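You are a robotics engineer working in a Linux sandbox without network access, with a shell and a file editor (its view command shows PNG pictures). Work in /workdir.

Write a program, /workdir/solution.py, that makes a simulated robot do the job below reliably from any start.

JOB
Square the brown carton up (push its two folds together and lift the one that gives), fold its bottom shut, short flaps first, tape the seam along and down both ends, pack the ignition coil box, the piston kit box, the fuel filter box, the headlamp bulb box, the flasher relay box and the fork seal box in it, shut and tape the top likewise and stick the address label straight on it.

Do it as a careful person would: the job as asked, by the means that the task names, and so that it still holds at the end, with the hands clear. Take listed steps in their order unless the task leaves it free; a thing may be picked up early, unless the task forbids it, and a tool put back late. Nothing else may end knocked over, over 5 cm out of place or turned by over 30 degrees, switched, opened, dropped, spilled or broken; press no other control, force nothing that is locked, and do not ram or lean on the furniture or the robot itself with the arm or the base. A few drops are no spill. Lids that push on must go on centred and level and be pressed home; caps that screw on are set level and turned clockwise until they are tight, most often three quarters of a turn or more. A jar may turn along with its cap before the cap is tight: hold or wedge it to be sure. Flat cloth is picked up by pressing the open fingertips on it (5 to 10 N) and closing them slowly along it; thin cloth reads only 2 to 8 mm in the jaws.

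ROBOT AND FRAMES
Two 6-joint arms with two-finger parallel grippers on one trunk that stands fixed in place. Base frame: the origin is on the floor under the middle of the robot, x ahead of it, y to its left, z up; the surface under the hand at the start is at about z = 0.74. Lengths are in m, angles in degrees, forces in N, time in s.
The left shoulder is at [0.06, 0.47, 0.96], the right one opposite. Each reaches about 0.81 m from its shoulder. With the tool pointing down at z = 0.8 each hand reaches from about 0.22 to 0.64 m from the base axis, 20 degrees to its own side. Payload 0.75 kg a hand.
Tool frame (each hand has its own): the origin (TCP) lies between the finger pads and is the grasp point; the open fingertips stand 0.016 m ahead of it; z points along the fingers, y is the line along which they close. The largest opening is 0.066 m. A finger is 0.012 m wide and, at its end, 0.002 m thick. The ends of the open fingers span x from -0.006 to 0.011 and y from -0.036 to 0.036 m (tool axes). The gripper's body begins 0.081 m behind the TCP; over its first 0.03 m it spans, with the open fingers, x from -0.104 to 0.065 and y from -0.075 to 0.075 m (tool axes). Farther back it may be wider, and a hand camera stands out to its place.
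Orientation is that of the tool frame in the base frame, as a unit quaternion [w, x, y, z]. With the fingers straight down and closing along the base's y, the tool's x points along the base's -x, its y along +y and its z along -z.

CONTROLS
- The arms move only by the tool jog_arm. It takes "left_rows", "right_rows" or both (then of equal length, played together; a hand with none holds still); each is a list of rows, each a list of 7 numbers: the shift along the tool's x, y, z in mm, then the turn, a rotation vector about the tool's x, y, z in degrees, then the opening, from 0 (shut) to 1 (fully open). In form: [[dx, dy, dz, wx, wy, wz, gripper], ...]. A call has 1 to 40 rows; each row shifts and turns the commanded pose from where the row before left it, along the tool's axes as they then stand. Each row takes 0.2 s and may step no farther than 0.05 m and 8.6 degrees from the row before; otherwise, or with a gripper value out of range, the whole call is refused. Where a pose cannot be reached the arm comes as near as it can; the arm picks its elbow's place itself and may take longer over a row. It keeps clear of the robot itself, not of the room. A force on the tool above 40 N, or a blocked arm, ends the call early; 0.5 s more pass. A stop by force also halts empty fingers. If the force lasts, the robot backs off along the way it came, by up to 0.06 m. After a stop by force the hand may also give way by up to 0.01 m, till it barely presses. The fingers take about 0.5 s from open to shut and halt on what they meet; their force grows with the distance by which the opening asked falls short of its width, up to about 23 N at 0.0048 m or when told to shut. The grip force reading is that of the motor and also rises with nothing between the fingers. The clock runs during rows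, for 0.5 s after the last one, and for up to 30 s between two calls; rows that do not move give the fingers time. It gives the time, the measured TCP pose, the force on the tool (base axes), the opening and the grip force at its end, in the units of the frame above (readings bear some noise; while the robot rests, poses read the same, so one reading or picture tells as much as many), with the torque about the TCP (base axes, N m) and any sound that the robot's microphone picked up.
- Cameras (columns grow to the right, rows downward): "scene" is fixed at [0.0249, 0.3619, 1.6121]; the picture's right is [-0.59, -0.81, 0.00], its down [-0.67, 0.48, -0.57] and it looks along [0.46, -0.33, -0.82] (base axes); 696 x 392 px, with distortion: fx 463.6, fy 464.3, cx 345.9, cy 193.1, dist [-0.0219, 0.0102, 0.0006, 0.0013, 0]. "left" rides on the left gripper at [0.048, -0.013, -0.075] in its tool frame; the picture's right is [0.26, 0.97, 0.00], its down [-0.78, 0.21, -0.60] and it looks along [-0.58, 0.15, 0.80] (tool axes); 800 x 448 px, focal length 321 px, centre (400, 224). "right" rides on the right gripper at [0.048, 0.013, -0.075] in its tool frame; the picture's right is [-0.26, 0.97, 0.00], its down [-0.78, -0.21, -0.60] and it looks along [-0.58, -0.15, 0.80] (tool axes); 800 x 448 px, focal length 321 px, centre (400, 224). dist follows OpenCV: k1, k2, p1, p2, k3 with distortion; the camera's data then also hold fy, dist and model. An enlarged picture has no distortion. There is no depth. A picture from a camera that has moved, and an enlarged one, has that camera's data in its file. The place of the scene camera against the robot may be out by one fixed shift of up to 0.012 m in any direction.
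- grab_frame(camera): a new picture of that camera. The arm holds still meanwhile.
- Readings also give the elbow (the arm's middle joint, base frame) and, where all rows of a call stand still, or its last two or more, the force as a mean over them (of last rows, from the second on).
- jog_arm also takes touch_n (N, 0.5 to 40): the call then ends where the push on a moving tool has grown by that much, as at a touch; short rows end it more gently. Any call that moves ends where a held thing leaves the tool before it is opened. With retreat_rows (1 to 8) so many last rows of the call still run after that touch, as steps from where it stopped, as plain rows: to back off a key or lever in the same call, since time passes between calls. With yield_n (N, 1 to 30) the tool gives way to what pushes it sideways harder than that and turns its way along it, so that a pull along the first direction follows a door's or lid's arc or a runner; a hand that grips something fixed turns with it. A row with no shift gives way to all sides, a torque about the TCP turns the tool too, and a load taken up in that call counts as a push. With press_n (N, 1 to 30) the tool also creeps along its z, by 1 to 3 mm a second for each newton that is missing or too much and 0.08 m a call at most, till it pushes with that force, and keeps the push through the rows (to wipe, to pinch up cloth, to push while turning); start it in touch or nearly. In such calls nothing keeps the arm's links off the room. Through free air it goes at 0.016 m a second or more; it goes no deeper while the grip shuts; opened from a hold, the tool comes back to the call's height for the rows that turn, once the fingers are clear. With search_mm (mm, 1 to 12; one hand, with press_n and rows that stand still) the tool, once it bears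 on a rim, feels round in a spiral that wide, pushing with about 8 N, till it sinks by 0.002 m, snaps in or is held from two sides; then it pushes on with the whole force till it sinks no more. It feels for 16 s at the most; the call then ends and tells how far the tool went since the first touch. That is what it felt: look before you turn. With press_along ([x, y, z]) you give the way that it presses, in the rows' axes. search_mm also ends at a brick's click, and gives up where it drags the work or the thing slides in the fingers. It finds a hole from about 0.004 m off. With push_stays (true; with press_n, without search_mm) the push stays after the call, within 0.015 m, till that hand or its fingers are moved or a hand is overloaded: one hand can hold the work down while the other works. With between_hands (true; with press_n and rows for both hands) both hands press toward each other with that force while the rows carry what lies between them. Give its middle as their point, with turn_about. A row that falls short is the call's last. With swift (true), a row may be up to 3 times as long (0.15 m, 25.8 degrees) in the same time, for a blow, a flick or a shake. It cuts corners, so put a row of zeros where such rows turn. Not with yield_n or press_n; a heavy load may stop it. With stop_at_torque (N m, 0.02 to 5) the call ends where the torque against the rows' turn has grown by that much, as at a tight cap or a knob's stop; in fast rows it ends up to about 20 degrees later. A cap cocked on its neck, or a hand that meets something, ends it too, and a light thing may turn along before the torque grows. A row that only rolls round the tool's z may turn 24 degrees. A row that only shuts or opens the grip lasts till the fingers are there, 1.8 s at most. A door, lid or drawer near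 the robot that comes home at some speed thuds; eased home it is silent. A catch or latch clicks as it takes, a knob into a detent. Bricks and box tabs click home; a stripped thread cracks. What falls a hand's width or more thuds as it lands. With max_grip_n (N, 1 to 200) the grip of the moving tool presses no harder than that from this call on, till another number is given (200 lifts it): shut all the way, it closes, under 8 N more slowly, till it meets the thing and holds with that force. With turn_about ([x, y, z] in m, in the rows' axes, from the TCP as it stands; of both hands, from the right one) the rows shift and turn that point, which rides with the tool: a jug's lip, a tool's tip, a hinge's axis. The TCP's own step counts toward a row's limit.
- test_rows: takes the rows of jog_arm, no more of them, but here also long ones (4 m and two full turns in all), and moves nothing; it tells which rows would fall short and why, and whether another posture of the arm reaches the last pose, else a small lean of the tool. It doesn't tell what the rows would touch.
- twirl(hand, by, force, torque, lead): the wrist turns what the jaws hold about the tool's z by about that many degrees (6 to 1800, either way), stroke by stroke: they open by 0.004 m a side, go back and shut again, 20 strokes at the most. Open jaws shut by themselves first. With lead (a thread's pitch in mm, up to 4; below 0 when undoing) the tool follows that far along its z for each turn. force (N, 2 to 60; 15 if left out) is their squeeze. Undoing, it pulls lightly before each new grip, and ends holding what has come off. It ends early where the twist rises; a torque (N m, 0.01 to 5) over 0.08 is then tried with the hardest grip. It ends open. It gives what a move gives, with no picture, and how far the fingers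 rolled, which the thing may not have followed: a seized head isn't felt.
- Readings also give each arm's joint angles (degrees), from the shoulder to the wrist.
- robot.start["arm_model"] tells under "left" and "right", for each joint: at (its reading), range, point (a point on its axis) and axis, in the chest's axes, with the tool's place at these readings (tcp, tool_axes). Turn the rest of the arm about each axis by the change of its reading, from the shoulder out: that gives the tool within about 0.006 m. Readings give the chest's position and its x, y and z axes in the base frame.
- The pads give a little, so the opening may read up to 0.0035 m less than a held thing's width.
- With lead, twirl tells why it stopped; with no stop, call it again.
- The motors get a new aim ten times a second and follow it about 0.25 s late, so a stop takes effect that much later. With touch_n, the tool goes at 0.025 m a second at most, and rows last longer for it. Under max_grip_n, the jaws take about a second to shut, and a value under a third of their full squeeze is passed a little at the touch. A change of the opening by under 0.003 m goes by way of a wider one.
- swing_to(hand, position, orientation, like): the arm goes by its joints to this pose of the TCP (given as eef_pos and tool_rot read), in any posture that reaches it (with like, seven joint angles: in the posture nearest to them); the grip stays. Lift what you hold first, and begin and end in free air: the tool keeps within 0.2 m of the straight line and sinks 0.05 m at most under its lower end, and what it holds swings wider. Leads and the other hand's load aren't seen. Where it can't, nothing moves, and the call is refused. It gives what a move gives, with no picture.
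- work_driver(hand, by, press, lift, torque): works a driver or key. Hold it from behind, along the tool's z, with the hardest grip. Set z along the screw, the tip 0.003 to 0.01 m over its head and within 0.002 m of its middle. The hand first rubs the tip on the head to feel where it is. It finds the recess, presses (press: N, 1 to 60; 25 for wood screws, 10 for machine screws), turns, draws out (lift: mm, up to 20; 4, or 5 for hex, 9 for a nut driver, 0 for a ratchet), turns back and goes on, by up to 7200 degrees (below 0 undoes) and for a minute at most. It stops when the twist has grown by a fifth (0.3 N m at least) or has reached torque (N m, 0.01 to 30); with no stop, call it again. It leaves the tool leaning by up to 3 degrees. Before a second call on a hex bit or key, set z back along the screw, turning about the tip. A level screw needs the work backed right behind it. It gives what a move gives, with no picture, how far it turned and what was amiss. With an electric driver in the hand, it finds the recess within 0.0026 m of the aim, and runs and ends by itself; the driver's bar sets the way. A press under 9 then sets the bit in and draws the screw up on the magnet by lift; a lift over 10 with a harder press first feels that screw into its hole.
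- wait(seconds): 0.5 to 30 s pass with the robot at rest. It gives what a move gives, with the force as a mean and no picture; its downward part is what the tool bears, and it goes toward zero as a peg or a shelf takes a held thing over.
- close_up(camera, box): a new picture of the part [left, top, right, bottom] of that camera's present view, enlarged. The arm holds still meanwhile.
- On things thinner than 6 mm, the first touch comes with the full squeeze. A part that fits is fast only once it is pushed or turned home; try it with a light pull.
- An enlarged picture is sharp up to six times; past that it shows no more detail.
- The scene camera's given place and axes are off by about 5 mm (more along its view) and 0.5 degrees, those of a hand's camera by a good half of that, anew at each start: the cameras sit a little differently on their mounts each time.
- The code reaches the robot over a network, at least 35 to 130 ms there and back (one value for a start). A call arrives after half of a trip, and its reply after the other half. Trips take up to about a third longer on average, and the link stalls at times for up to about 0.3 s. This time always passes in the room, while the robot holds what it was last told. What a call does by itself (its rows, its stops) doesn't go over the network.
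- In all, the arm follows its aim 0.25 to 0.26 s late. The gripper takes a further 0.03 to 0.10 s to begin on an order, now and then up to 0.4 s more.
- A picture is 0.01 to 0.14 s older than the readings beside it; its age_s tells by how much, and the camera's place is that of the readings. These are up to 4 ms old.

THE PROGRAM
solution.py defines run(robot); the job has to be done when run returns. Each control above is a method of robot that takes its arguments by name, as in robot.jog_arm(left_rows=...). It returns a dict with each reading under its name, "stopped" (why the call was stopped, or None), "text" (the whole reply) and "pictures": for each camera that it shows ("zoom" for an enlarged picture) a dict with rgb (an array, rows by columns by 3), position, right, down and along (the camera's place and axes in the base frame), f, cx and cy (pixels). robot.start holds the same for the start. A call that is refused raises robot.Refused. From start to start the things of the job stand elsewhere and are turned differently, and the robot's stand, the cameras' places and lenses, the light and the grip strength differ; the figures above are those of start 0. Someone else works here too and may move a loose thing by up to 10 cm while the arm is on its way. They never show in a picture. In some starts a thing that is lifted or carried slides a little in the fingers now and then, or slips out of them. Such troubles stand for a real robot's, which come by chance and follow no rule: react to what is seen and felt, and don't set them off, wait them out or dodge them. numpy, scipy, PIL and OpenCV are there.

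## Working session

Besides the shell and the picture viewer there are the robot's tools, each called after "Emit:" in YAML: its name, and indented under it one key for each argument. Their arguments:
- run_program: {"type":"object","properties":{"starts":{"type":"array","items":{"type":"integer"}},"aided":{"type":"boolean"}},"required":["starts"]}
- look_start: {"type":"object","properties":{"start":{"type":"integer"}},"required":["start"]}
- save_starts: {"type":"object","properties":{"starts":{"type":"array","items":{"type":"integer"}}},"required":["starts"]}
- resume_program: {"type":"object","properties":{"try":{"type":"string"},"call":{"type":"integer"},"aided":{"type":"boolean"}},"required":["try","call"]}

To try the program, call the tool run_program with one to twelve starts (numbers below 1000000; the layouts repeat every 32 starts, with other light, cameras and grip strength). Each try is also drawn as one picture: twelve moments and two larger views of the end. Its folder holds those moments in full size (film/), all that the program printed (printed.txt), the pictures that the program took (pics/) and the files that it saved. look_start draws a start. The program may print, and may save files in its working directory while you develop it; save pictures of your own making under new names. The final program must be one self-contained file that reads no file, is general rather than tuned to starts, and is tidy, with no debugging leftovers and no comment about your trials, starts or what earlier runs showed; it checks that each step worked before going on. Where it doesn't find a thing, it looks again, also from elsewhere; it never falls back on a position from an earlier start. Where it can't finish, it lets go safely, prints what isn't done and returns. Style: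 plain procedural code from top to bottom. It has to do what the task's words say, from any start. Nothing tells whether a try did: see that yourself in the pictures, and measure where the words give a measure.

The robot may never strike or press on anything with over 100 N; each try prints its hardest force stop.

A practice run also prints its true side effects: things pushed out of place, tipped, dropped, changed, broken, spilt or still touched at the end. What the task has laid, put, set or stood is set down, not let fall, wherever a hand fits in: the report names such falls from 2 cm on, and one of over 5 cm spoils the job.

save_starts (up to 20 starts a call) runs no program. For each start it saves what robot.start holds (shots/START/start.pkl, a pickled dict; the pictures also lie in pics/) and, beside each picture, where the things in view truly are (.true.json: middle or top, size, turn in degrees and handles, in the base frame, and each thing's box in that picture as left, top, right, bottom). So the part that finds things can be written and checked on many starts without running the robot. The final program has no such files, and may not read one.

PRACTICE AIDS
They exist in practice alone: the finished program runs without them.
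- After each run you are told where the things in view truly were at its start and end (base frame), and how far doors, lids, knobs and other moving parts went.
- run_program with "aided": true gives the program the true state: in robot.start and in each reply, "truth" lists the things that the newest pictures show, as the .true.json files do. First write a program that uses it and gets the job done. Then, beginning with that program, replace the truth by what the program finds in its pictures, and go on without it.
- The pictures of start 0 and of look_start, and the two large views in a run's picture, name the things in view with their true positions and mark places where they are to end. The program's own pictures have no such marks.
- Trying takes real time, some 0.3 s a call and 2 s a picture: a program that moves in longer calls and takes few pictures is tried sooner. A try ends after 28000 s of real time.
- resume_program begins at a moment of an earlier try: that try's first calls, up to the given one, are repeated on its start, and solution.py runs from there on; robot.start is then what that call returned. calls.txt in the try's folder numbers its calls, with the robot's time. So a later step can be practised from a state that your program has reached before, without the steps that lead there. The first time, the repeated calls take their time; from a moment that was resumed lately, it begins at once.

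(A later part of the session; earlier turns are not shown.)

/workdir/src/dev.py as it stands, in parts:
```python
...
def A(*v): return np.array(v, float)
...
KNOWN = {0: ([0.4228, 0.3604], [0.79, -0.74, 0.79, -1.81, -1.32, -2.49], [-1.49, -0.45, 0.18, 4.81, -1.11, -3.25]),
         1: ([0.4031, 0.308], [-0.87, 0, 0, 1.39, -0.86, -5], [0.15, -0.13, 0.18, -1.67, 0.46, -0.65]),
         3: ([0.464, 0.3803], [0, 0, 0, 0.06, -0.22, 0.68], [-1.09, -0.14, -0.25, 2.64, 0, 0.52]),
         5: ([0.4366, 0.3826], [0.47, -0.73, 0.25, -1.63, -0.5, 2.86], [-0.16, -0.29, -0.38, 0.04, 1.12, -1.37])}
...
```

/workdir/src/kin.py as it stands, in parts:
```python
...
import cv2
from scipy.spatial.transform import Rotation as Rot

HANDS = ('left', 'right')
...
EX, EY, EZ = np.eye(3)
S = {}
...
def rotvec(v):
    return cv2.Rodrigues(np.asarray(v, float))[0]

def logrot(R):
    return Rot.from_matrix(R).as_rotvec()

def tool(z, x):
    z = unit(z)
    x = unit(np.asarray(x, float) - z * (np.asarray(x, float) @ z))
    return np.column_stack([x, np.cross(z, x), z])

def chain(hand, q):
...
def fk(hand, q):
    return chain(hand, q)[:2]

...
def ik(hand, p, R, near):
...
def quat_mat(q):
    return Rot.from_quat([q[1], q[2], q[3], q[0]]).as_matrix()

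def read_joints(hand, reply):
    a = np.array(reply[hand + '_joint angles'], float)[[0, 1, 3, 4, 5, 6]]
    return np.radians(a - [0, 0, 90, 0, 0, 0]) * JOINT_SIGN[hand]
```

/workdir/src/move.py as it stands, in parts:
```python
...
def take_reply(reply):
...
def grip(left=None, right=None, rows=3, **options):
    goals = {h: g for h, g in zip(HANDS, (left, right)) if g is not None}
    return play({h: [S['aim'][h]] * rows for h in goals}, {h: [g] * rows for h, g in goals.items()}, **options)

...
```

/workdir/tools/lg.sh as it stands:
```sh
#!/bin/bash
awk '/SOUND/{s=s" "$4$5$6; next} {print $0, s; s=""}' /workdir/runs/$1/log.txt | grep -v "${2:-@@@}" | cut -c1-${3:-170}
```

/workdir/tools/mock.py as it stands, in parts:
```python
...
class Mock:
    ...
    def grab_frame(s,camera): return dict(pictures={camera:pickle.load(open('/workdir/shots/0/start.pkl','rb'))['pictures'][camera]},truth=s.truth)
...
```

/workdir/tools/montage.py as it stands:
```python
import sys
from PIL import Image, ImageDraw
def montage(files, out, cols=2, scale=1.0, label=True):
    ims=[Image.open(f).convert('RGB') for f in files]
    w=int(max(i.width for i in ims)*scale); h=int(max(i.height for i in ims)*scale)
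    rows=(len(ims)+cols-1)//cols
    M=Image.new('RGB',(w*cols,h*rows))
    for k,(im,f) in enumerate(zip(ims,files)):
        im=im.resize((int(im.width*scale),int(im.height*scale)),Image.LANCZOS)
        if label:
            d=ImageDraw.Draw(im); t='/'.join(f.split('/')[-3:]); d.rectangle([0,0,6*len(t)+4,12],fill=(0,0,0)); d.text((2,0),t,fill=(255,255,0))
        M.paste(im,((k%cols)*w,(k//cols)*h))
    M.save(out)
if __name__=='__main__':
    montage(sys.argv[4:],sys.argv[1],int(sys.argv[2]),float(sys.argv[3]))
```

```bash
cd /workdir && cat tools/ba0.py; cat tools/fit0.py; cat tools/topdown.py; grep -n "def tip_pose" -A8 -r old/src | head -20
```

```text
import sys; sys.path.insert(0,'src')
from kin import *
from scipy.optimize import least_squares
from scipy.sparse import lil_matrix
np.set_printoptions(precision=2,suppress=True,linewidth=200)
run=sys.argv[1]
D=pickle.load(open(f'runs/{run}/cal.pkl','rb'))
V=[]
for e in D['log']:
    if 'pic' in e and e['pic'][0]!='scene':
        h,pic=e['pic']; r=e['r']
        q=ik(h,np.array(r[h+'_eef_pos']),quat_mat(r[h+'_tool_rot']),read_joints(h,r))
        C=np.column_stack([pic['right'],pic['down'],pic['along']]); u,_,v=np.linalg.svd(C); C=u@v
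        V.append(dict(h=h,rgb=pic['rgb'],q=q,c=np.array(pic['position']),C=C,dq=e['qc'][h]-e['prev'][h],qc=e['qc'][h]))
mask={}
for h in HANDS:
    st=np.array([v['rgb'].max(2) for v in V if v['h']==h]).astype(float)
    m=(np.percentile(st,80,axis=0)<110).astype(np.uint8)
    m=cv2.dilate(cv2.morphologyEx(m,cv2.MORPH_OPEN,np.ones((5,5))),np.ones((13,13)))
    mask[h]=255*(1-m)
cv2.imwrite('view/mask.png',np.hstack([mask['left'],mask['right']]))
sift=cv2.SIFT_create(contrastThreshold=0.02)
for v in V:
    g=cv2.cvtColor(v['rgb'],cv2.COLOR_RGB2GRAY)
    k,d=sift.detectAndCompute(g,mask[v['h']]); v['uv']=np.array([p.pt for p in k])+0.5; v['d']=d
    v['n']=np.c_[(v['uv']-[400,224])/321.2,np.ones(len(k))]
print([len(v['uv']) for v in V])
bf=cv2.BFMatcher()
parent={}
def find(a):
    while parent.setdefault(a,a)!=a: a=parent[a]
    return a
np_=0
for i in range(len(V)):
    for j in range(i):
        a,b=V[i],V[j]
        m=[x for x,y in bf.knnMatch(a['d'],b['d'],k=2) if x.distance<0.72*y.distance]
        if len(m)<15: continue
        ia=np.array([x.queryIdx for x in m]); ib=np.array([x.trainIdx for x in m])
        ra=a['n'][ia]@a['C'].T; rb=b['n'][ib]@b['C'].T
        n=np.cross(ra,rb); dist=np.abs(n@(a['c']-b['c']))/np.linalg.norm(n,axis=1)
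        ok=dist<0.06; ia,ib=ia[ok],ib[ok]
        if len(ia)<15: continue
        E,inl=cv2.findEssentialMat(a['n'][ia,:2],b['n'][ib,:2],np.eye(3),cv2.RANSAC,0.999,1.2/321)
        if inl is None or inl.sum()<14: continue
        np_+=1
        for x,y in zip(ia[inl[:,0]>0],ib[inl[:,0]>0]): parent[find((i,x))]=find((j,y))
tr={}
for a in list(parent): tr.setdefault(find(a),[]).append(a)
tracks=[t for t in tr.values() if len(t)>=3 and len({i for i,_ in t})==len(t)]
print(np_,'pairs',len(tracks),'tracks')
def tri(t,cs,Cs):
    A=np.zeros((3,3)); b=np.zeros(3)
    for i,k in t:
        d=unit(Cs[i]@V[i]['n'][k]); M=np.eye(3)-np.outer(d,d); A+=M; b+=M@cs[i]
    return np.linalg.solve(A+1e-9*np.eye(3),b)
cs=np.array([v['c'] for v in V]); Cs=np.array([v['C'] for v in V])
X=np.array([tri(t,cs,Cs) for t in tracks])
ok=(X[:,2]>0.65)&(X[:,2]<1.1)&(X[:,0]>0.15)&(X[:,0]<0.95)&(np.abs(X[:,1])<0.9)
tracks=[t for t,o in zip(tracks,ok) if o]; X=X[ok]
I=np.array([i for t in tracks for i,_ in t]); J=np.array([j for j,t in enumerate(tracks) for _ in t]); N=np.array([V[i]['n'][k,:2] for t in tracks for i,k in t])
n=len(V); dc=np.zeros((n,3)); dr=np.zeros((n,3))
def skew(v): 
    K=np.zeros(v.shape[:-1]+(3,3)); K[...,0,1]=-v[...,2];K[...,0,2]=v[...,1];K[...,1,0]=v[...,2];K[...,1,2]=-v[...,0];K[...,2,0]=-v[...,1];K[...,2,1]=v[...,0]; return K
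import scipy.sparse as sp, scipy.sparse.linalg as spl
for it in range(30):
    Ct=Rot.from_rotvec(dr).as_matrix()@Cs; d=X[J]-cs[I]-dc[I]; P=np.einsum('nji,nj->ni',Ct[I],d)
    res=(P[:,:2]/P[:,2:]-N)*321.2; e=np.linalg.norm(res,axis=1); sc=max(0.7,20*0.7**it); w=1/np.sqrt(1+(e/sc)**2)**(1 if it<10 else 2)
    Jp=np.zeros((len(I),2,3)); Jp[:,0,0]=Jp[:,1,1]=1/P[:,2]; Jp[:,:,2]=-P[:,:2]/P[:,2:]**2; Jp*=321.2
    JX=Jp@Ct[I].transpose(0,2,1); Jr=JX@skew(d)
    rows=np.repeat(np.arange(2*len(I)),9); cols=np.repeat(np.c_[6*I[:,None]+np.arange(6),6*n+3*J[:,None]+np.arange(3)],2,axis=0).ravel()
    A=sp.csr_matrix(((np.concatenate([-JX,Jr,JX],2)*w[:,None,None]).ravel(),(rows,cols)),shape=(2*len(I),6*n+3*len(X)))
    pw=np.r_[np.tile([1/0.02]*3+[1/0.1]*3,n),np.full(3*len(X),0.0)]**2*0.25
    x0=np.r_[np.c_[dc,dr].ravel(),np.zeros(3*len(X))]
    st=spl.spsolve((A.T@A+sp.diags(pw+1e-1)).tocsc(),-A.T@(res*w[:,None]).ravel()-pw*x0)
    s=st[:6*n].reshape(n,6); dc+=s[:,:3]; dr=(Rot.from_rotvec(s[:,3:])*Rot.from_rotvec(dr)).as_rotvec(); X+=st[6*n:].reshape(-1,3)
print('median err',np.median(e),'inl',np.mean(e<1))
cnt=np.bincount(I[e<1],minlength=n)
for i,v in enumerate(V):
    p,R=fk(v['h'],v['q']); dR=Rot.from_rotvec(dr[i]).as_matrix()
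    v['ct']=cs[i]+dc[i]; v['Ct']=dR@Cs[i]; v['cnt']=cnt[i]
    if len(sys.argv)>2: print(v['h'],cnt[i],dc[i]*1e3,np.degrees(dr[i]),'tool',np.degrees(R.T@dr[i]),'tcp',(v['ct']+dR@(p-cs[i])-p)*1e3)
good=np.bincount(J[e<1],minlength=len(X))>=3
print(np.histogram(X[good,2],bins=np.arange(0.72,0.8,0.004)))
pickle.dump(dict(V=[{k:x for k,x in v.items() if k not in('rgb','d','uv','n')} for v in V],X=X,good=good,I=I[e<1],J=J[e<1],N=N[e<1]),open(f'runs/{run}/ba.pkl','wb'))
import sys; sys.path.insert(0,'src')
from kin import *
from scipy.optimize import least_squares
np.set_printoptions(precision=2,suppress=True,linewidth=200)
runs=['006_start0','006_start1','006_start3','006_start5']
def grav(h,q):
    p,R,pts,ax=chain(h,q)
    ms=[(0.8,(pts[1]+pts[2])/2+0.3*(pts[2]-pts[1])*0.6,1),(0.75,(pts[2]+pts[3])/2,2),(0.75,pts[3]+R[:,2]*0.1-R[:,0]*0.012,5)]
    t=np.zeros(6)
    for m,c,last in ms:
        for j in range(last+1): t[j]+=ax[j]@np.cross(c-pts[j],[0,0,-9.81*m])
    return t
for run in runs:
    B=pickle.load(open(f'runs/{run}/ba.pkl','rb')); V=[v for v in B['V'] if v['cnt']>=45]
    for v in V:
        p,R=fk(v['h'],v['q']); v['mp']=R.T@(v['c']-p); v['mR']=R.T@v['C']; v['g']=grav(v['h'],v['q'])
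    if run==runs[0]:
        for h in HANDS: print(h,np.mean([v['mp'] for v in V if v['h']==h],0)*1e3,np.mean([v['mR'] for v in V if v['h']==h],0).T.round(4).tolist())
    for name,use in [('off',[1,0,0,0]),('off+g',[1,1,0,0]),('off+g+sg',[1,1,1,0]),('off+g+sg+dir',[1,1,1,1])]:
        def res(x,full=False):
            out=[]; G=rotvec(x[:3])
            for v in V:
                o=7+30*HANDS.index(v['h']); y=x[o:o+30]
                q=v['q']+y[:6]+use[1]*y[12:18]*v['g']+use[2]*y[18:24]*np.tanh(v['g']/0.05)+use[3]*y[24:30]*np.sign(v['dq'])
                p,R=fk(v['h'],q); c=p+R@(v['mp']+y[6:9]); C=R@rotvec(y[9:12])@v['mR']
                ct=(1+x[6])*G@(v['ct']-[.4,0,.9])+[.4,0,.9]+x[3:6]
                out.append(np.r_[(c-ct)*1e3,np.degrees(logrot(C@(G@v['Ct']).T))*5])
            out=np.array(out)
            if full: return out
            pr=np.r_[np.full(7,1),np.tile(np.r_[np.full(6,1/0.05),np.full(3,1/0.003),np.full(3,1/0.006),np.full(18,1/0.05)],2)]
            return np.r_[out.ravel(),x*pr]
        s=least_squares(res,np.zeros(67),loss='soft_l1',max_nfev=15); o=res(s.x,True)
        print(run,name,'pos rms',o[:,:3].std(0),'rot',o[:,3:].std(0)/5)
        if name!='off+g':
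          for k in (0,1):
            y=s.x[7+30*k:37+30*k]; print('    off',np.degrees(y[:6]),'cam',y[6:9]*1e3,np.degrees(y[9:12]), *(['g',np.degrees(y[12:18]),'sg',np.degrees(y[18:24])] if use[1] else []),*(['dir',np.degrees(y[24:])] if use[3] else []))
import pickle,cv2,numpy as np,json,sys
def top(k):
    p=pickle.load(open(f'shots/{k}/start.pkl','rb'))['pictures']['scene']
    X,Y=np.meshgrid(np.arange(0.78,0.14,-0.0025),np.arange(0.50,-0.68,-0.0025),indexing='ij')
    d=np.stack([X,Y,0*X+0.742],-1)-p['position']; z=d@p['along']; x,y=d@p['right']/z,d@p['down']/z
    k1,k2,p1,p2,k3=p.get('dist',[0]*5); r2=x*x+y*y; g=1+k1*r2+k2*r2*r2
    u=p['cx']+p['f']*(x*g+2*p1*x*y+p2*(r2+2*x*x)); v=p['cy']+p.get('fy',p['f'])*(y*g+p1*(r2+2*y*y)+2*p2*x*y)
    im=cv2.remap(p['rgb'][:,:,::-1].copy(),u.astype('f4'),v.astype('f4'),cv2.INTER_CUBIC)
    for x in (0.25,0.65): r=int((0.78-x)/0.0025); im[r,::3]=(0,255,255)
    for y in (0.2,-0.25,-0.6): c=int((0.5-y)/0.0025); im[::3,c]=(0,255,255)
    cv2.putText(im,str(k),(5,250),0,0.7,(0,255,255),2); return im
ims=[top(k) for k in range(20)]
cv2.imwrite('view/a.png',np.vstack([np.hstack(ims[i:i+4]) for i in range(0,20,4)]))
old/src/dev.py:45:def tip_pose(tip, R, side=0, width=MAX_OPENING):
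old/src/dev.py-46-    return tip - R @ [0.0025, side * width / 2, 0.016], R
old/src/dev.py-47-def lagrep(h):
old/src/dev.py-48-    print('      cmd-q', np.round(np.degrees(S['cmd'][h] - S['q'][h]), 2), 'lag', np.round(np.degrees(S['lag'][h]), 2))
old/src/dev.py-49-MOCK = lambda: type(S['robot']).__name__ == 'Mock'
old/src/dev.py-50-KNOWN = {0: ([0.4228, 0.3604], [0.79, -0.74, 0.79, -1.81, -1.32, -2.49], [-1.49, -0.45, 0.18, 4.81, -1.11, -3.25]),
old/src/dev.py-51-         1: ([0.4031, 0.308], [-0.87, 0, 0, 1.39, -0.86, -5], [0.15, -0.13, 0.18, -1.67, 0.46, -0.65]),
old/src/dev.py-52-         3: ([0.464, 0.3803], [0, 0, 0, 0.06, -0.22, 0.68], [-1.09, -0.14, -0.25, 2.64, 0, 0.52]),
old/src/dev.py-53-         5: ([0.4366, 0.3826], [0.47, -0.73, 0.25, -1.63, -0.5, 2.86], [-0.16, -0.29, -0.38, 0.04, 1.12, -1.37])}
```

Emit:
resume_program:
  try: "069_start3"
  call: 436
  aided: true

```text
start 3: the program ran to its end; ended at 799 s after 52 calls; force stops 0; side effects: none; picture: runs/072_start3/film.png
truly, at the start (base frame, m): brown carton middle [0.426, 0.034, 0.742], turned -91.0 degrees; ignition coil box middle [0.537, 0.35, 0.764], turned -94.0 degrees; brown carton inside top [0.382, 0.035, 0.818], turned -91.0 degrees; piston kit box middle [0.353, 0.382, 0.765], turned -92.0 degrees; fuel filter box middle [0.444, 0.37, 0.762], turned -99.0 degrees; headlamp bulb box middle [0.433, 0.26, 0.763], turned -93.0 degrees; flasher relay box middle [0.526, 0.241, 0.763], turned -100.0 degrees; fork seal box middle [0.342, 0.276, 0.756], turned -98.0 degrees; address label middle [0.415, -0.481, 0.815], turned -84.0 degrees; brown carton back bottom flap middle [0.334, -0.113, 0.751], turned to 0.0 degrees (shut 90.0, open 0.0); brown carton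 right bottom flap middle [0.337, -0.149, 0.744], turned to -0.0 degrees (shut 90.0, open 0.0); brown carton front bottom flap middle [0.338, 0.036, 0.742], turned to 0.0 degrees (shut 90.0, open 0.0); brown carton left bottom flap middle [0.342, 0.071, 0.748], turned to 0.0 degrees (shut 90.0, open 0.0); brown carton back wall middle [0.423, -0.116, 0.751], turned to 178.0 degrees (shut 90.0, open 0.0); order tray middle [0.438, 0.315, 0.746], turned -96.0 degrees; new pad pin middle [0.537, 0.508, 0.766], turned 35.0 degrees
truly, at the end (base frame, m): brown carton middle [0.424, 0.013, 0.792], turned -34.0 degrees; address label middle [0.361, -0.077, 0.845], turned -124.0 degrees; brown carton left top flap middle [0.324, -0.009, 0.839], turned to 90.0 degrees (shut 90.0, open 0.0); brown carton back top flap middle [0.365, -0.086, 0.843], turned to 89.9 degrees (shut 90.0, open 0.0); brown carton front top flap middle [0.403, -0.018, 0.843], turned to 90.3 degrees (shut 90.0, open 0.0); brown carton left wall middle [0.291, 0.011, 0.792], turned to 87.4 degrees (shut 90.0, open 0.0); brown carton back wall middle [0.343, -0.117, 0.792], turned to 92.6 degrees (shut 90.0, open 0.0); brown carton right top flap middle [0.444, -0.095, 0.839], turned to 90.0 degrees (shut 90.0, open 0.0); brown carton front bottom flap middle [0.403, -0.018, 0.742], turned to 90.0 degrees (shut 90.0, open 0.0); brown carton right wall middle [0.476, -0.115, 0.792], turned to 87.4 degrees (shut 90.0, open 0.0); order tray middle [0.438, 0.315, 0.746], turned -96.0 degrees; red tape gun middle [0.423, -0.335, 0.769], turned -2.0 degrees
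truly, parts that move: brown carton back bottom flap turns from 90 (shut) to 0 (open) degrees: 0 at the start, 0 to 0 on the way, 0 at the end; brown carton right bottom flap turns from 90 (shut) to 0 (open) degrees: -0 at the start, -0 to -0 on the way, -0 at the end; brown carton front bottom flap turns from 90 (shut) to 0 (open) degrees: 0 at the start, 0 to 90 on the way, 90 at the end; brown carton left bottom flap turns from 90 (shut) to 0 (open) degrees: 0 at the start, 0 to 89.7 on the way, 89.7 at the end; brown carton back wall turns from 90 (shut) to 0 (open) degrees: 178 at the start, 92.6 to 178 on the way, 92.6 at the end; brown carton front top flap turns from 90 (shut) to 0 (open) degrees: 90.3 at the start, 90.3 to 90.3 on the way, 90.3 at the end; brown carton left top flap turns from 90 (shut) to 0 (open) degrees: 90 at the start, 90 to 90 on the way, 90 at the end; brown carton back top flap turns from 90 (shut) to 0 (open) degrees: 90.1 at the start, 89.8 to 90.1 on the way, 89.9 at the end
```

```bash
cd /workdir && tools/lg.sh runs/072_start3 | cut -c1-220 && ls runs/072_start3 && rm -f view/a.png && python3 tools/montage.py view/a.png 3 0.6 $(ls runs/072_start3/s0*.jpg | tail -14 | awk 'NR==1||NR==3||NR==5||NR==8||NR>=13')
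```

```text
calls.txt
film
film.png
log.txt
pics
printed.txt
rec.pkl
s001_.jpg
s002_before.jpg
s003_pinched.jpg
s004_lifted.jpg
s005_over.jpg
s006_over.jpg
s007_down.jpg
s008_down.jpg
s009_left.jpg
s010_left.jpg
s011_dabbed.jpg
s012_dabbed.jpg
s013_dabbed.jpg
s014_dabbed.jpg
s015_dabbed.jpg
s016_end.jpg
s017_end.jpg
solution.pyawk: fatal: cannot open file `/workdir/runs/runs/072_start3/log.txt' for reading: No such file or directory
```

View /workdir/view/a.png

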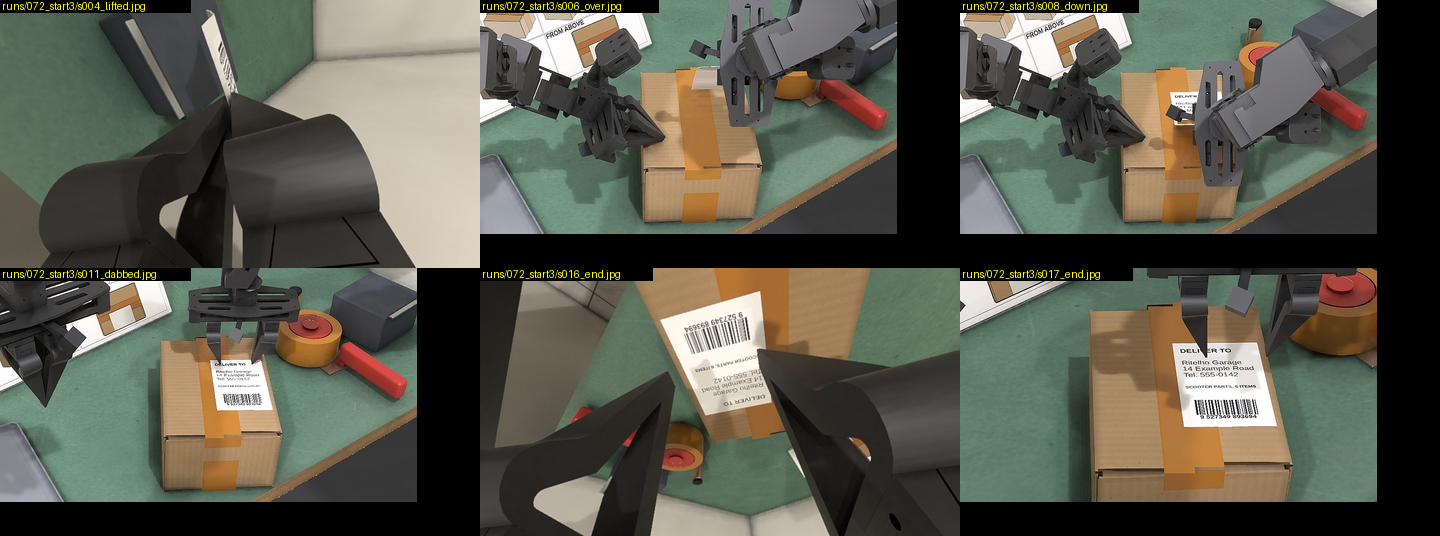

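```bash
cd /workdir
cat > src/calib.py <<'EOF'

def take_picture(hand):
    reply = take_reply(S['robot'].grab_frame(camera=hand))
    return view_from(hand, reply['pictures'][hand], S['q'][hand])

def view_from(hand, picture, q):
    return dict(hand=hand, q=q.copy(), rgb=picture['rgb'], f=picture['f'], centre=np.array([picture['cx'], picture['cy']]))

def camera_place(view):
    p, R = fk(view['hand'], view['q'] + S['offset'][view['hand']])
    shift, turn = S['mount'][view['hand']]
    return p + R @ shift, R @ turn

def finger_mask(views):
    """Where a hand camera sees past its own open fingers."""
    dark = (np.percentile([v['rgb'].max(axis=2) for v in views], 80, axis=0) < 110).astype(np.uint8)
    return 1 - cv2.dilate(cv2.morphologyEx(dark, cv2.MORPH_OPEN, np.ones((5, 5))), np.ones((13, 13)))

def find_tracks(views):
    """Spots that three or more pictures show: picture number, spot number and direction for each sighting."""
    sift, matcher, rays, marks = cv2.SIFT_create(1500, contrastThreshold=0.02), cv2.BFMatcher(), [], []
    for v in views:
        keys, described = sift.detectAndCompute(cv2.cvtColor(v['rgb'], cv2.COLOR_RGB2GRAY), S['clear'][v['hand']])
        rays.append(np.column_stack([(np.array([k.pt for k in keys]) + 0.25 - v['centre']) / v['f'], np.ones(len(keys))]))
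        marks.append(np.sqrt(described / described.sum(axis=1, keepdims=True)))
    first, places, links = np.cumsum([0] + [len(r) for r in rays]), [camera_place(v) for v in views], []
    for i in range(len(views)):
        for j in range(i):
            pairs = np.array([(m.queryIdx, m.trainIdx) for m, n in matcher.knnMatch(marks[i], marks[j], k=2) if m.distance < 0.78 * n.distance], int).reshape(-1, 2)
            across = np.cross(rays[i][pairs[:, 0]] @ places[i][1].T, rays[j][pairs[:, 1]] @ places[j][1].T)
            pairs = pairs[np.abs(across @ (places[i][0] - places[j][0])) < 0.06 * np.linalg.norm(across, axis=1)]
            if len(pairs) >= 15:
                agree = cv2.findEssentialMat(rays[i][pairs[:, 0], :2], rays[j][pairs[:, 1], :2], np.eye(3), cv2.RANSAC, 0.999, 1.2 / views[i]['f'])[1]
                if agree is not None and agree.sum() >= 14:
                    links += list(pairs[agree[:, 0] > 0] + [first[i], first[j]])
    spot = connected_components(coo_matrix((np.ones(len(links)), np.transpose(links)), shape=(first[-1],) * 2), directed=False)[1]
    picture = np.repeat(np.arange(len(views)), np.diff(first))
    sightings, pictures = np.bincount(spot), np.bincount(np.unique([spot, picture], axis=1)[0])
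    good = ((sightings >= 3) & (sightings == pictures))[spot]
    return picture[good], np.unique(spot[good], return_inverse=True)[1], np.vstack(rays)[good]

def add_up(index, values):
    total = np.zeros((index.max() + 1, *values.shape[1:]))
    np.add.at(total, index, values)
    return total

def adjust(views, picture, spot, rays):
    """Finds the joints' offsets and the cameras' mounts that bring all sightings of each spot together."""
    count, f = len(views), views[0]['f']
    spread = np.concatenate([np.tile([0.015, 0.012, 0.012, 0.04, 0.025, 0.05] + [0.003] * 3 + [0.005] * 3, 2), np.tile([0.001] * 3 + [0.003] * 3, count)])
    x, nominal, points = np.zeros(len(spread)), dict(S['mount']), None
    for k in range(30):
        for n, h in enumerate(HANDS):
            S['offset'][h], shift, turn = np.split(x[12 * n:12 * n + 12].copy(), [6, 9])
            S['mount'][h] = (nominal[h][0] + shift, rotvec(turn) @ nominal[h][1])
        centres, axes, rates = np.zeros((count, 3)), np.zeros((count, 3, 3)), np.zeros((count, 6, len(x)))
        for i, v in enumerate(views):
            (c, C), (_, R, joints, joint_axes) = camera_place(v), chain(v['hand'], v['q'] + S['offset'][v['hand']])
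            own, arm = 24 + 6 * i, 12 * HANDS.index(v['hand'])
            centres[i], axes[i] = c + x[own:own + 3], rotvec(x[own + 3:own + 6]) @ C
            rates[i, :, arm:arm + 12] = np.hstack([np.vstack([np.cross(joint_axes, c - joints).T, joint_axes.T]), np.kron(np.eye(2), R)])
            rates[i, :, own:own + 6] = np.eye(6)
        if points is None:
            along = np.einsum('nij,nj->ni', axes[picture], rays / np.linalg.norm(rays, axis=1, keepdims=True))
            off_ray = np.eye(3) - along[:, :, None] * along[:, None]
            points = np.linalg.solve(add_up(spot, off_ray) + np.diag([1e-6, 1e-6, 0.05]), add_up(spot, off_ray @ centres[picture, :, None]) + [[0], [0], [0.05 * 0.77]])[..., 0]
        toward = points[spot] - centres[picture]
        seen = np.einsum('nji,nj->ni', axes[picture], toward)
        depth = np.maximum(seen[:, 2:], 0.05)
        miss = (seen[:, :2] / depth - rays[:, :2]) * f
        error = np.linalg.norm(miss, axis=1)
        weight = 2 * (1 + (error / max(0.8, 20 * 0.75 ** k)) ** 2) ** (-0.5 if k < 12 else -1) * (seen[:, 2] > 0.08)
        by_point = (np.eye(2, 3) - seen[:, :2, None] / depth[:, None] * EZ) @ axes[picture].transpose(0, 2, 1) * (f * weight / depth[:, 0])[:, None, None]
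        by_x = np.concatenate([-by_point, np.cross(by_point, toward[:, None])], axis=2) @ rates[picture]
        miss = (miss * weight[:, None])[..., None]
        inverse = np.linalg.inv(add_up(spot, by_point.transpose(0, 2, 1) @ by_point) + np.eye(3) * 100)
        mixed, pull = add_up(spot, by_point.transpose(0, 2, 1) @ by_x), add_up(spot, by_point.transpose(0, 2, 1) @ miss)
        flat = lambda a: a.reshape(-1, a.shape[-1])
        normal = flat(by_x).T @ flat(by_x) - flat(mixed).T @ flat(inverse @ mixed) + np.diag(spread ** -2)
        step = np.linalg.solve(normal, (flat(mixed).T @ flat(inverse @ pull) - flat(by_x).T @ flat(miss))[:, 0] - x / spread ** 2)
        x += step
        points -= (inverse @ (pull + mixed @ step[:, None]))[..., 0]
    S['ba'] = dict(points=points, good=np.bincount(spot, error < 1) >= 3, count=np.bincount(picture, error < 1, count), x=x, cov=np.linalg.inv(normal), error=error) #dev
    return np.bincount(picture, error < 1, count)
EOF
cat > tools/lib.py <<'EOF'
import sys, os
os.chdir('/workdir')
src = ''.join(open('src/%s.py' % n).read() for n in ('kin', 'geom', 'move', 'dev', 'carton', 'calib', 'see') if os.path.exists('src/%s.py' % n))
exec(compile(src, 'all', 'exec'))
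EOF
sed -i 's/^from scipy.spatial.transform import Rotation as Rot/from scipy.sparse import coo_matrix\nfrom scipy.sparse.csgraph import connected_components\nfrom scipy.spatial.transform import Rotation as Rot/' src/kin.py
cat > tools/cal1.py <<'EOF'
exec(open('/workdir/tools/lib.py').read())
WORK = [(A(0.4,-0.05,0.92), tool([0,0,-1],-EX)), (A(0.45,0.03,0.76), tool([0.7,0,-0.7],-EY)), (A(0.4,0.0,0.9), tool([0.5,0.5,-0.3],-EZ)), (A(0.45,0.3,0.77), tool([0.4,0,-1],-EX))]
def tcp_err(off, ref):
    out=[]
    for h in HANDS:
        m = np.diag([1,1 if h=='left' else -1,1])
        for p,R in WORK:
            R = m@R@np.diag([1,1 if h=='left' else -1,1]); 
            q = ik(h, m@p, R, np.zeros(6))
            if q is not None: out.append((fk(h,q+off[h])[0]-fk(h,q+ref[h])[0])*1e3)
    return np.array(out)
if __name__=='__main__':
  for k in (0,1,3,5):
    D=pickle.load(open(f'runs/006_start{k}/cal.pkl','rb')); V=[]; nominal={}
    for e in D['log']:
        if 'pic' in e and e['pic'][0]!='scene':
            h,pic=e['pic']; r=e['r']
            q=ik(h,np.array(r[h+'_eef_pos']),quat_mat(r[h+'_tool_rot']),read_joints(h,r))
            V.append(view_from(h,pic,q))
            if h not in nominal:
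                p,R=fk(h,q); C=np.column_stack([pic['right'],pic['down'],pic['along']]); nominal[h]=(R.T@(pic['position']-p), Rot.from_matrix(R.T@C).as_matrix())
                if k==0: print({a:b for a,b in pic.items() if a!='rgb'}, r[h+'_eef_pos'], r[h+'_tool_rot'])
    ref=None
    for sub in (V, V[::2], V[1::2]):
        S['offset']={h:np.zeros(6) for h in HANDS}; S['mount']=dict(nominal); S['clear']={h:finger_mask([v for v in sub if v['hand']==h]) for h in HANDS}
        t0=time.time(); T=find_tracks(sub); t1=time.time(); c=adjust(sub,*T)
        print(k,[sum(v['hand']==h for v in sub) for h in HANDS],'t %.1f %.1f'%(t1-t0,time.time()-t1),'inl',c.astype(int).tolist(),'med %.2f'%np.median(S['ba']['error']))
        for h in HANDS: print('   ',np.degrees(S['offset'][h]).round(2),(S['mount'][h][0]-nominal[h][0])*1e3,np.degrees(logrot(S['mount'][h][1]@nominal[h][1].T)))
        if ref is None: ref=dict(S['offset']); print('    known', KNOWN[k][1:], 'resid', S['ba']['x'][24:].reshape(-1,6).std(0)*1e3)
        else: print('    err rms',np.sqrt((tcp_err(S['offset'],ref)**2).mean(0)),'max',np.abs(tcp_err(S['offset'],ref)).max())
EOF
python3 tools/cal1.py
```

```text
{'position': array([ 0.216, -0.015,  1.071]), 'right': array([-0.331,  0.944,  0.007]), 'down': array([0.353, 0.117, 0.928]), 'along': array([ 0.875,  0.309, -0.372]), 'f': 321.2, 'cx': 400.0, 'cy': 224.0, 'age_s': 0.101} [0.2924, 0.0126, 1.0333] [0.258, -0.035, 0.962, 0.084]
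{'position': array([ 0.388, -0.276,  0.977]), 'right': array([-0.997,  0.074, -0.004]), 'down': array([0.032, 0.478, 0.878]), 'along': array([ 0.067,  0.875, -0.479]), 'f': 321.2, 'cx': 400.0, 'cy': 224.0, 'age_s': 0.1} [0.3938, -0.2003, 0.9301] [-0.175, 0.752, -0.623, -0.123]
0 [22, 22] t 11.5 2.7 inl [140, 70, 144, 138, 78, 68, 29, 74, 53, 89, 67, 118, 195, 48, 113, 142, 94, 160, 92, 118, 109, 119, 42, 62, 156, 86, 168, 234, 205, 161, 207, 131, 132, 147, 150, 130, 136, 147, 118, 127, 108, 123, 126, 199] med 0.26
    [ 0.82 -0.6   0.74 -1.79 -1.32 -2.25] [ 4.502  0.16  -1.468] [ 0.112  0.314 -0.033]
    [-1.52 -0.43  0.28  4.89 -1.11 -3.24] [ 3.454 -2.195  0.752] [-0.173  0.035 -0.009]
    known ([0.79, -0.74, 0.79, -1.81, -1.32, -2.49], [-1.49, -0.45, 0.18, 4.81, -1.11, -3.25]) resid [0.376 0.425 0.344 0.981 1.076 1.111]
0 [11, 11] t 3.1 0.7 inl [142, 138, 86, 26, 42, 74, 191, 84, 108, 113, 130, 23, 163, 185, 207, 207, 105, 181, 156, 137, 103, 106] med 0.22
    [ 0.83 -0.46  0.6  -1.8  -1.24 -2.2 ] [ 4.568 -0.305 -1.169] [ 0.081  0.231 -0.029]
    [-1.49 -0.36  0.2   4.89 -1.09 -3.18] [ 3.815 -3.153  0.524] [-0.211 -0.029 -0.   ]
    err rms [0.257 0.356 0.495] max 0.7254169961479207
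0 [11, 11] t 3.4 0.6 inl [79, 107, 81, 76, 101, 102, 56, 130, 126, 83, 98, 73, 93, 200, 143, 129, 145, 137, 140, 140, 120, 125] med 0.24
    [ 0.83 -0.56  0.72 -1.81 -1.31 -2.29] [ 4.797  0.514 -1.434] [ 0.175  0.312 -0.037]
    [-1.52 -0.34  0.2   4.87 -1.05 -3.23] [ 3.123 -1.277  1.163] [-0.118  0.039 -0.016]
    err rms [0.085 0.178 0.395] max 0.5412073556071428
1 [22, 22] t 13.9 2.7 inl [106, 59, 112, 103, 49, 51, 18, 44, 55, 54, 74, 84, 148, 35, 84, 96, 51, 111, 65, 56, 83, 111, 56, 105, 198, 165, 215, 264, 248, 239, 256, 161, 181, 171, 180, 170, 172, 185, 166, 97, 98, 168, 169, 235] med 0.26
    [-0.75  0.05  0.03  1.37 -0.87 -5.08] [ 0.053  1.921 -0.418] [-0.189  0.017 -0.065]
    [ 0.19 -0.14  0.22 -1.67  0.51 -0.56] [0.409 0.618 0.958] [ 0.066 -0.14  -0.01 ]
    known ([-0.87, 0, 0, 1.39, -0.86, -5], [0.15, -0.13, 0.18, -1.67, 0.46, -0.65]) resid [0.304 0.354 0.322 1.128 1.235 1.177]
1 [11, 11] t 3.4 0.7 inl [102, 106, 54, 12, 53, 76, 159, 65, 72, 76, 84, 36, 193, 229, 246, 244, 147, 188, 200, 160, 96, 141] med 0.24
    [-0.78  0.13  0.05  1.41 -0.84 -5.23] [-0.227  1.856 -0.682] [-0.082  0.041 -0.066]
    [ 0.19 -0.16  0.33 -1.69  0.49 -0.52] [0.102 0.937 1.489] [ 0.06  -0.117 -0.012]
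    err rms [0.434 0.339 0.594] max 0.8683511663499788
1 [11, 11] t 4.7 0.7 inl [91, 104, 67, 57, 81, 81, 47, 94, 107, 59, 93, 132, 167, 255, 229, 165, 190, 191, 179, 107, 173, 223] med 0.23
    [-0.75  0.07 -0.04  1.37 -0.86 -5.  ] [ 0.071  1.932 -0.898] [-0.193  0.029 -0.065]
    [ 0.2  -0.1   0.14 -1.64  0.49 -0.57] [0.918 0.048 0.343] [ 0.052 -0.128 -0.004]
    err rms [0.291 0.293 0.101] max 0.41340210968487945
3 [22, 22] t 13.7 3.2 inl [106, 89, 125, 117, 84, 42, 31, 45, 63, 81, 82, 73, 170, 39, 117, 140, 101, 142, 104, 82, 92, 104, 83, 93, 179, 178, 195, 267, 209, 225, 268, 195, 171, 199, 177, 173, 170, 167, 146, 141, 131, 169, 136, 239] med 0.27
    [-0.01 -0.13  0.06  0.02 -0.18  0.9 ] [ 3.207 -2.471 -0.681] [0.195 0.237 0.021]
    [-0.95 -0.21 -0.13  2.74  0.01  0.62] [-1.25   3.072  0.167] [ 0.077  0.218 -0.02 ]
    known ([0, 0, 0, 0.06, -0.22, 0.68], [-1.09, -0.14, -0.25, 2.64, 0, 0.52]) resid [0.619 0.594 0.507 2.773 3.337 2.866]
3 [11, 11] t 3.7 0.8 inl [101, 121, 76, 22, 57, 73, 172, 90, 109, 120, 105, 39, 186, 198, 235, 243, 156, 197, 218, 163, 129, 119] med 0.23
    [ 0.16 -0.2   0.08 -0.09 -0.14  1.1 ] [ 3.199 -3.208 -0.306] [0.115 0.109 0.029]
    [-1.   -0.44 -0.05  2.81 -0.    0.55] [-1.572  3.031  1.746] [ 0.042  0.239 -0.021]
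    err rms [0.669 0.774 1.151] max 1.769379451563191
3 [11, 11] t 4.2 0.9 inl [103, 113, 58, 66, 108, 84, 33, 116, 140, 67, 95, 108, 182, 281, 222, 210, 221, 201, 157, 145, 156, 228] med 0.23
    [-0.1  -0.13  0.22  0.1  -0.29  0.74] [ 2.869 -2.444 -0.431] [0.127 0.279 0.02 ]
    [-0.88  0.03 -0.25  2.67 -0.01  0.73] [-0.816  2.936 -0.212] [ 0.076  0.157 -0.017]
    err rms [0.731 0.439 1.109] max 1.6709095586469047
5 [22, 22] t 7.1 1.9 inl [102, 68, 100, 98, 70, 38, 31, 32, 47, 68, 61, 53, 139, 34, 92, 109, 64, 106, 76, 66, 61, 90, 26, 50, 104, 82, 109, 131, 119, 120, 120, 110, 90, 113, 88, 75, 59, 83, 67, 68, 78, 77, 66, 125] med 0.28
    [ 0.39 -0.56  0.23 -1.6  -0.51  2.8 ] [-0.143 -0.848 -1.849] [0.082 0.036 0.035]
    [-0.22 -0.2  -0.39  0.07  1.13 -1.28] [ 3.995  4.465 -1.899] [ 0.23   0.294 -0.039]
    known ([0.47, -0.73, 0.25, -1.63, -0.5, 2.86], [-0.16, -0.29, -0.38, 0.04, 1.12, -1.37]) resid [0.242 0.234 0.259 0.899 0.832 1.034]
5 [11, 11] t 2.0 0.5 inl [107, 85, 63, 18, 46, 80, 137, 64, 83, 86, 76, 22, 121, 123, 134, 128, 79, 113, 81, 79, 82, 69] med 0.25
    [ 0.41 -0.49  0.23 -1.6  -0.55  2.78] [ 0.13  -1.073 -1.867] [ 0.041 -0.012  0.036]
    [-0.15 -0.19 -0.35  0.05  1.11 -1.15] [ 3.639  4.226 -1.666] [ 0.238  0.283 -0.037]
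    err rms [0.374 0.317 0.446] max 0.6641220823412342
5 [11, 11] t 2.2 0.5 inl [84, 74, 48, 35, 82, 49, 38, 98, 92, 52, 75, 44, 85, 157, 135, 137, 122, 73, 78, 94, 88, 121] med 0.24
    [ 0.47 -0.59  0.26 -1.63 -0.55  2.76] [ 0.193 -0.788 -1.312] [0.063 0.021 0.033]
    [-0.21 -0.08 -0.5   0.06  1.13 -1.33] [ 3.787  4.488 -1.872] [ 0.215  0.304 -0.04 ]
    err rms [0.353 0.508 0.316] max 0.7570497343681661
```

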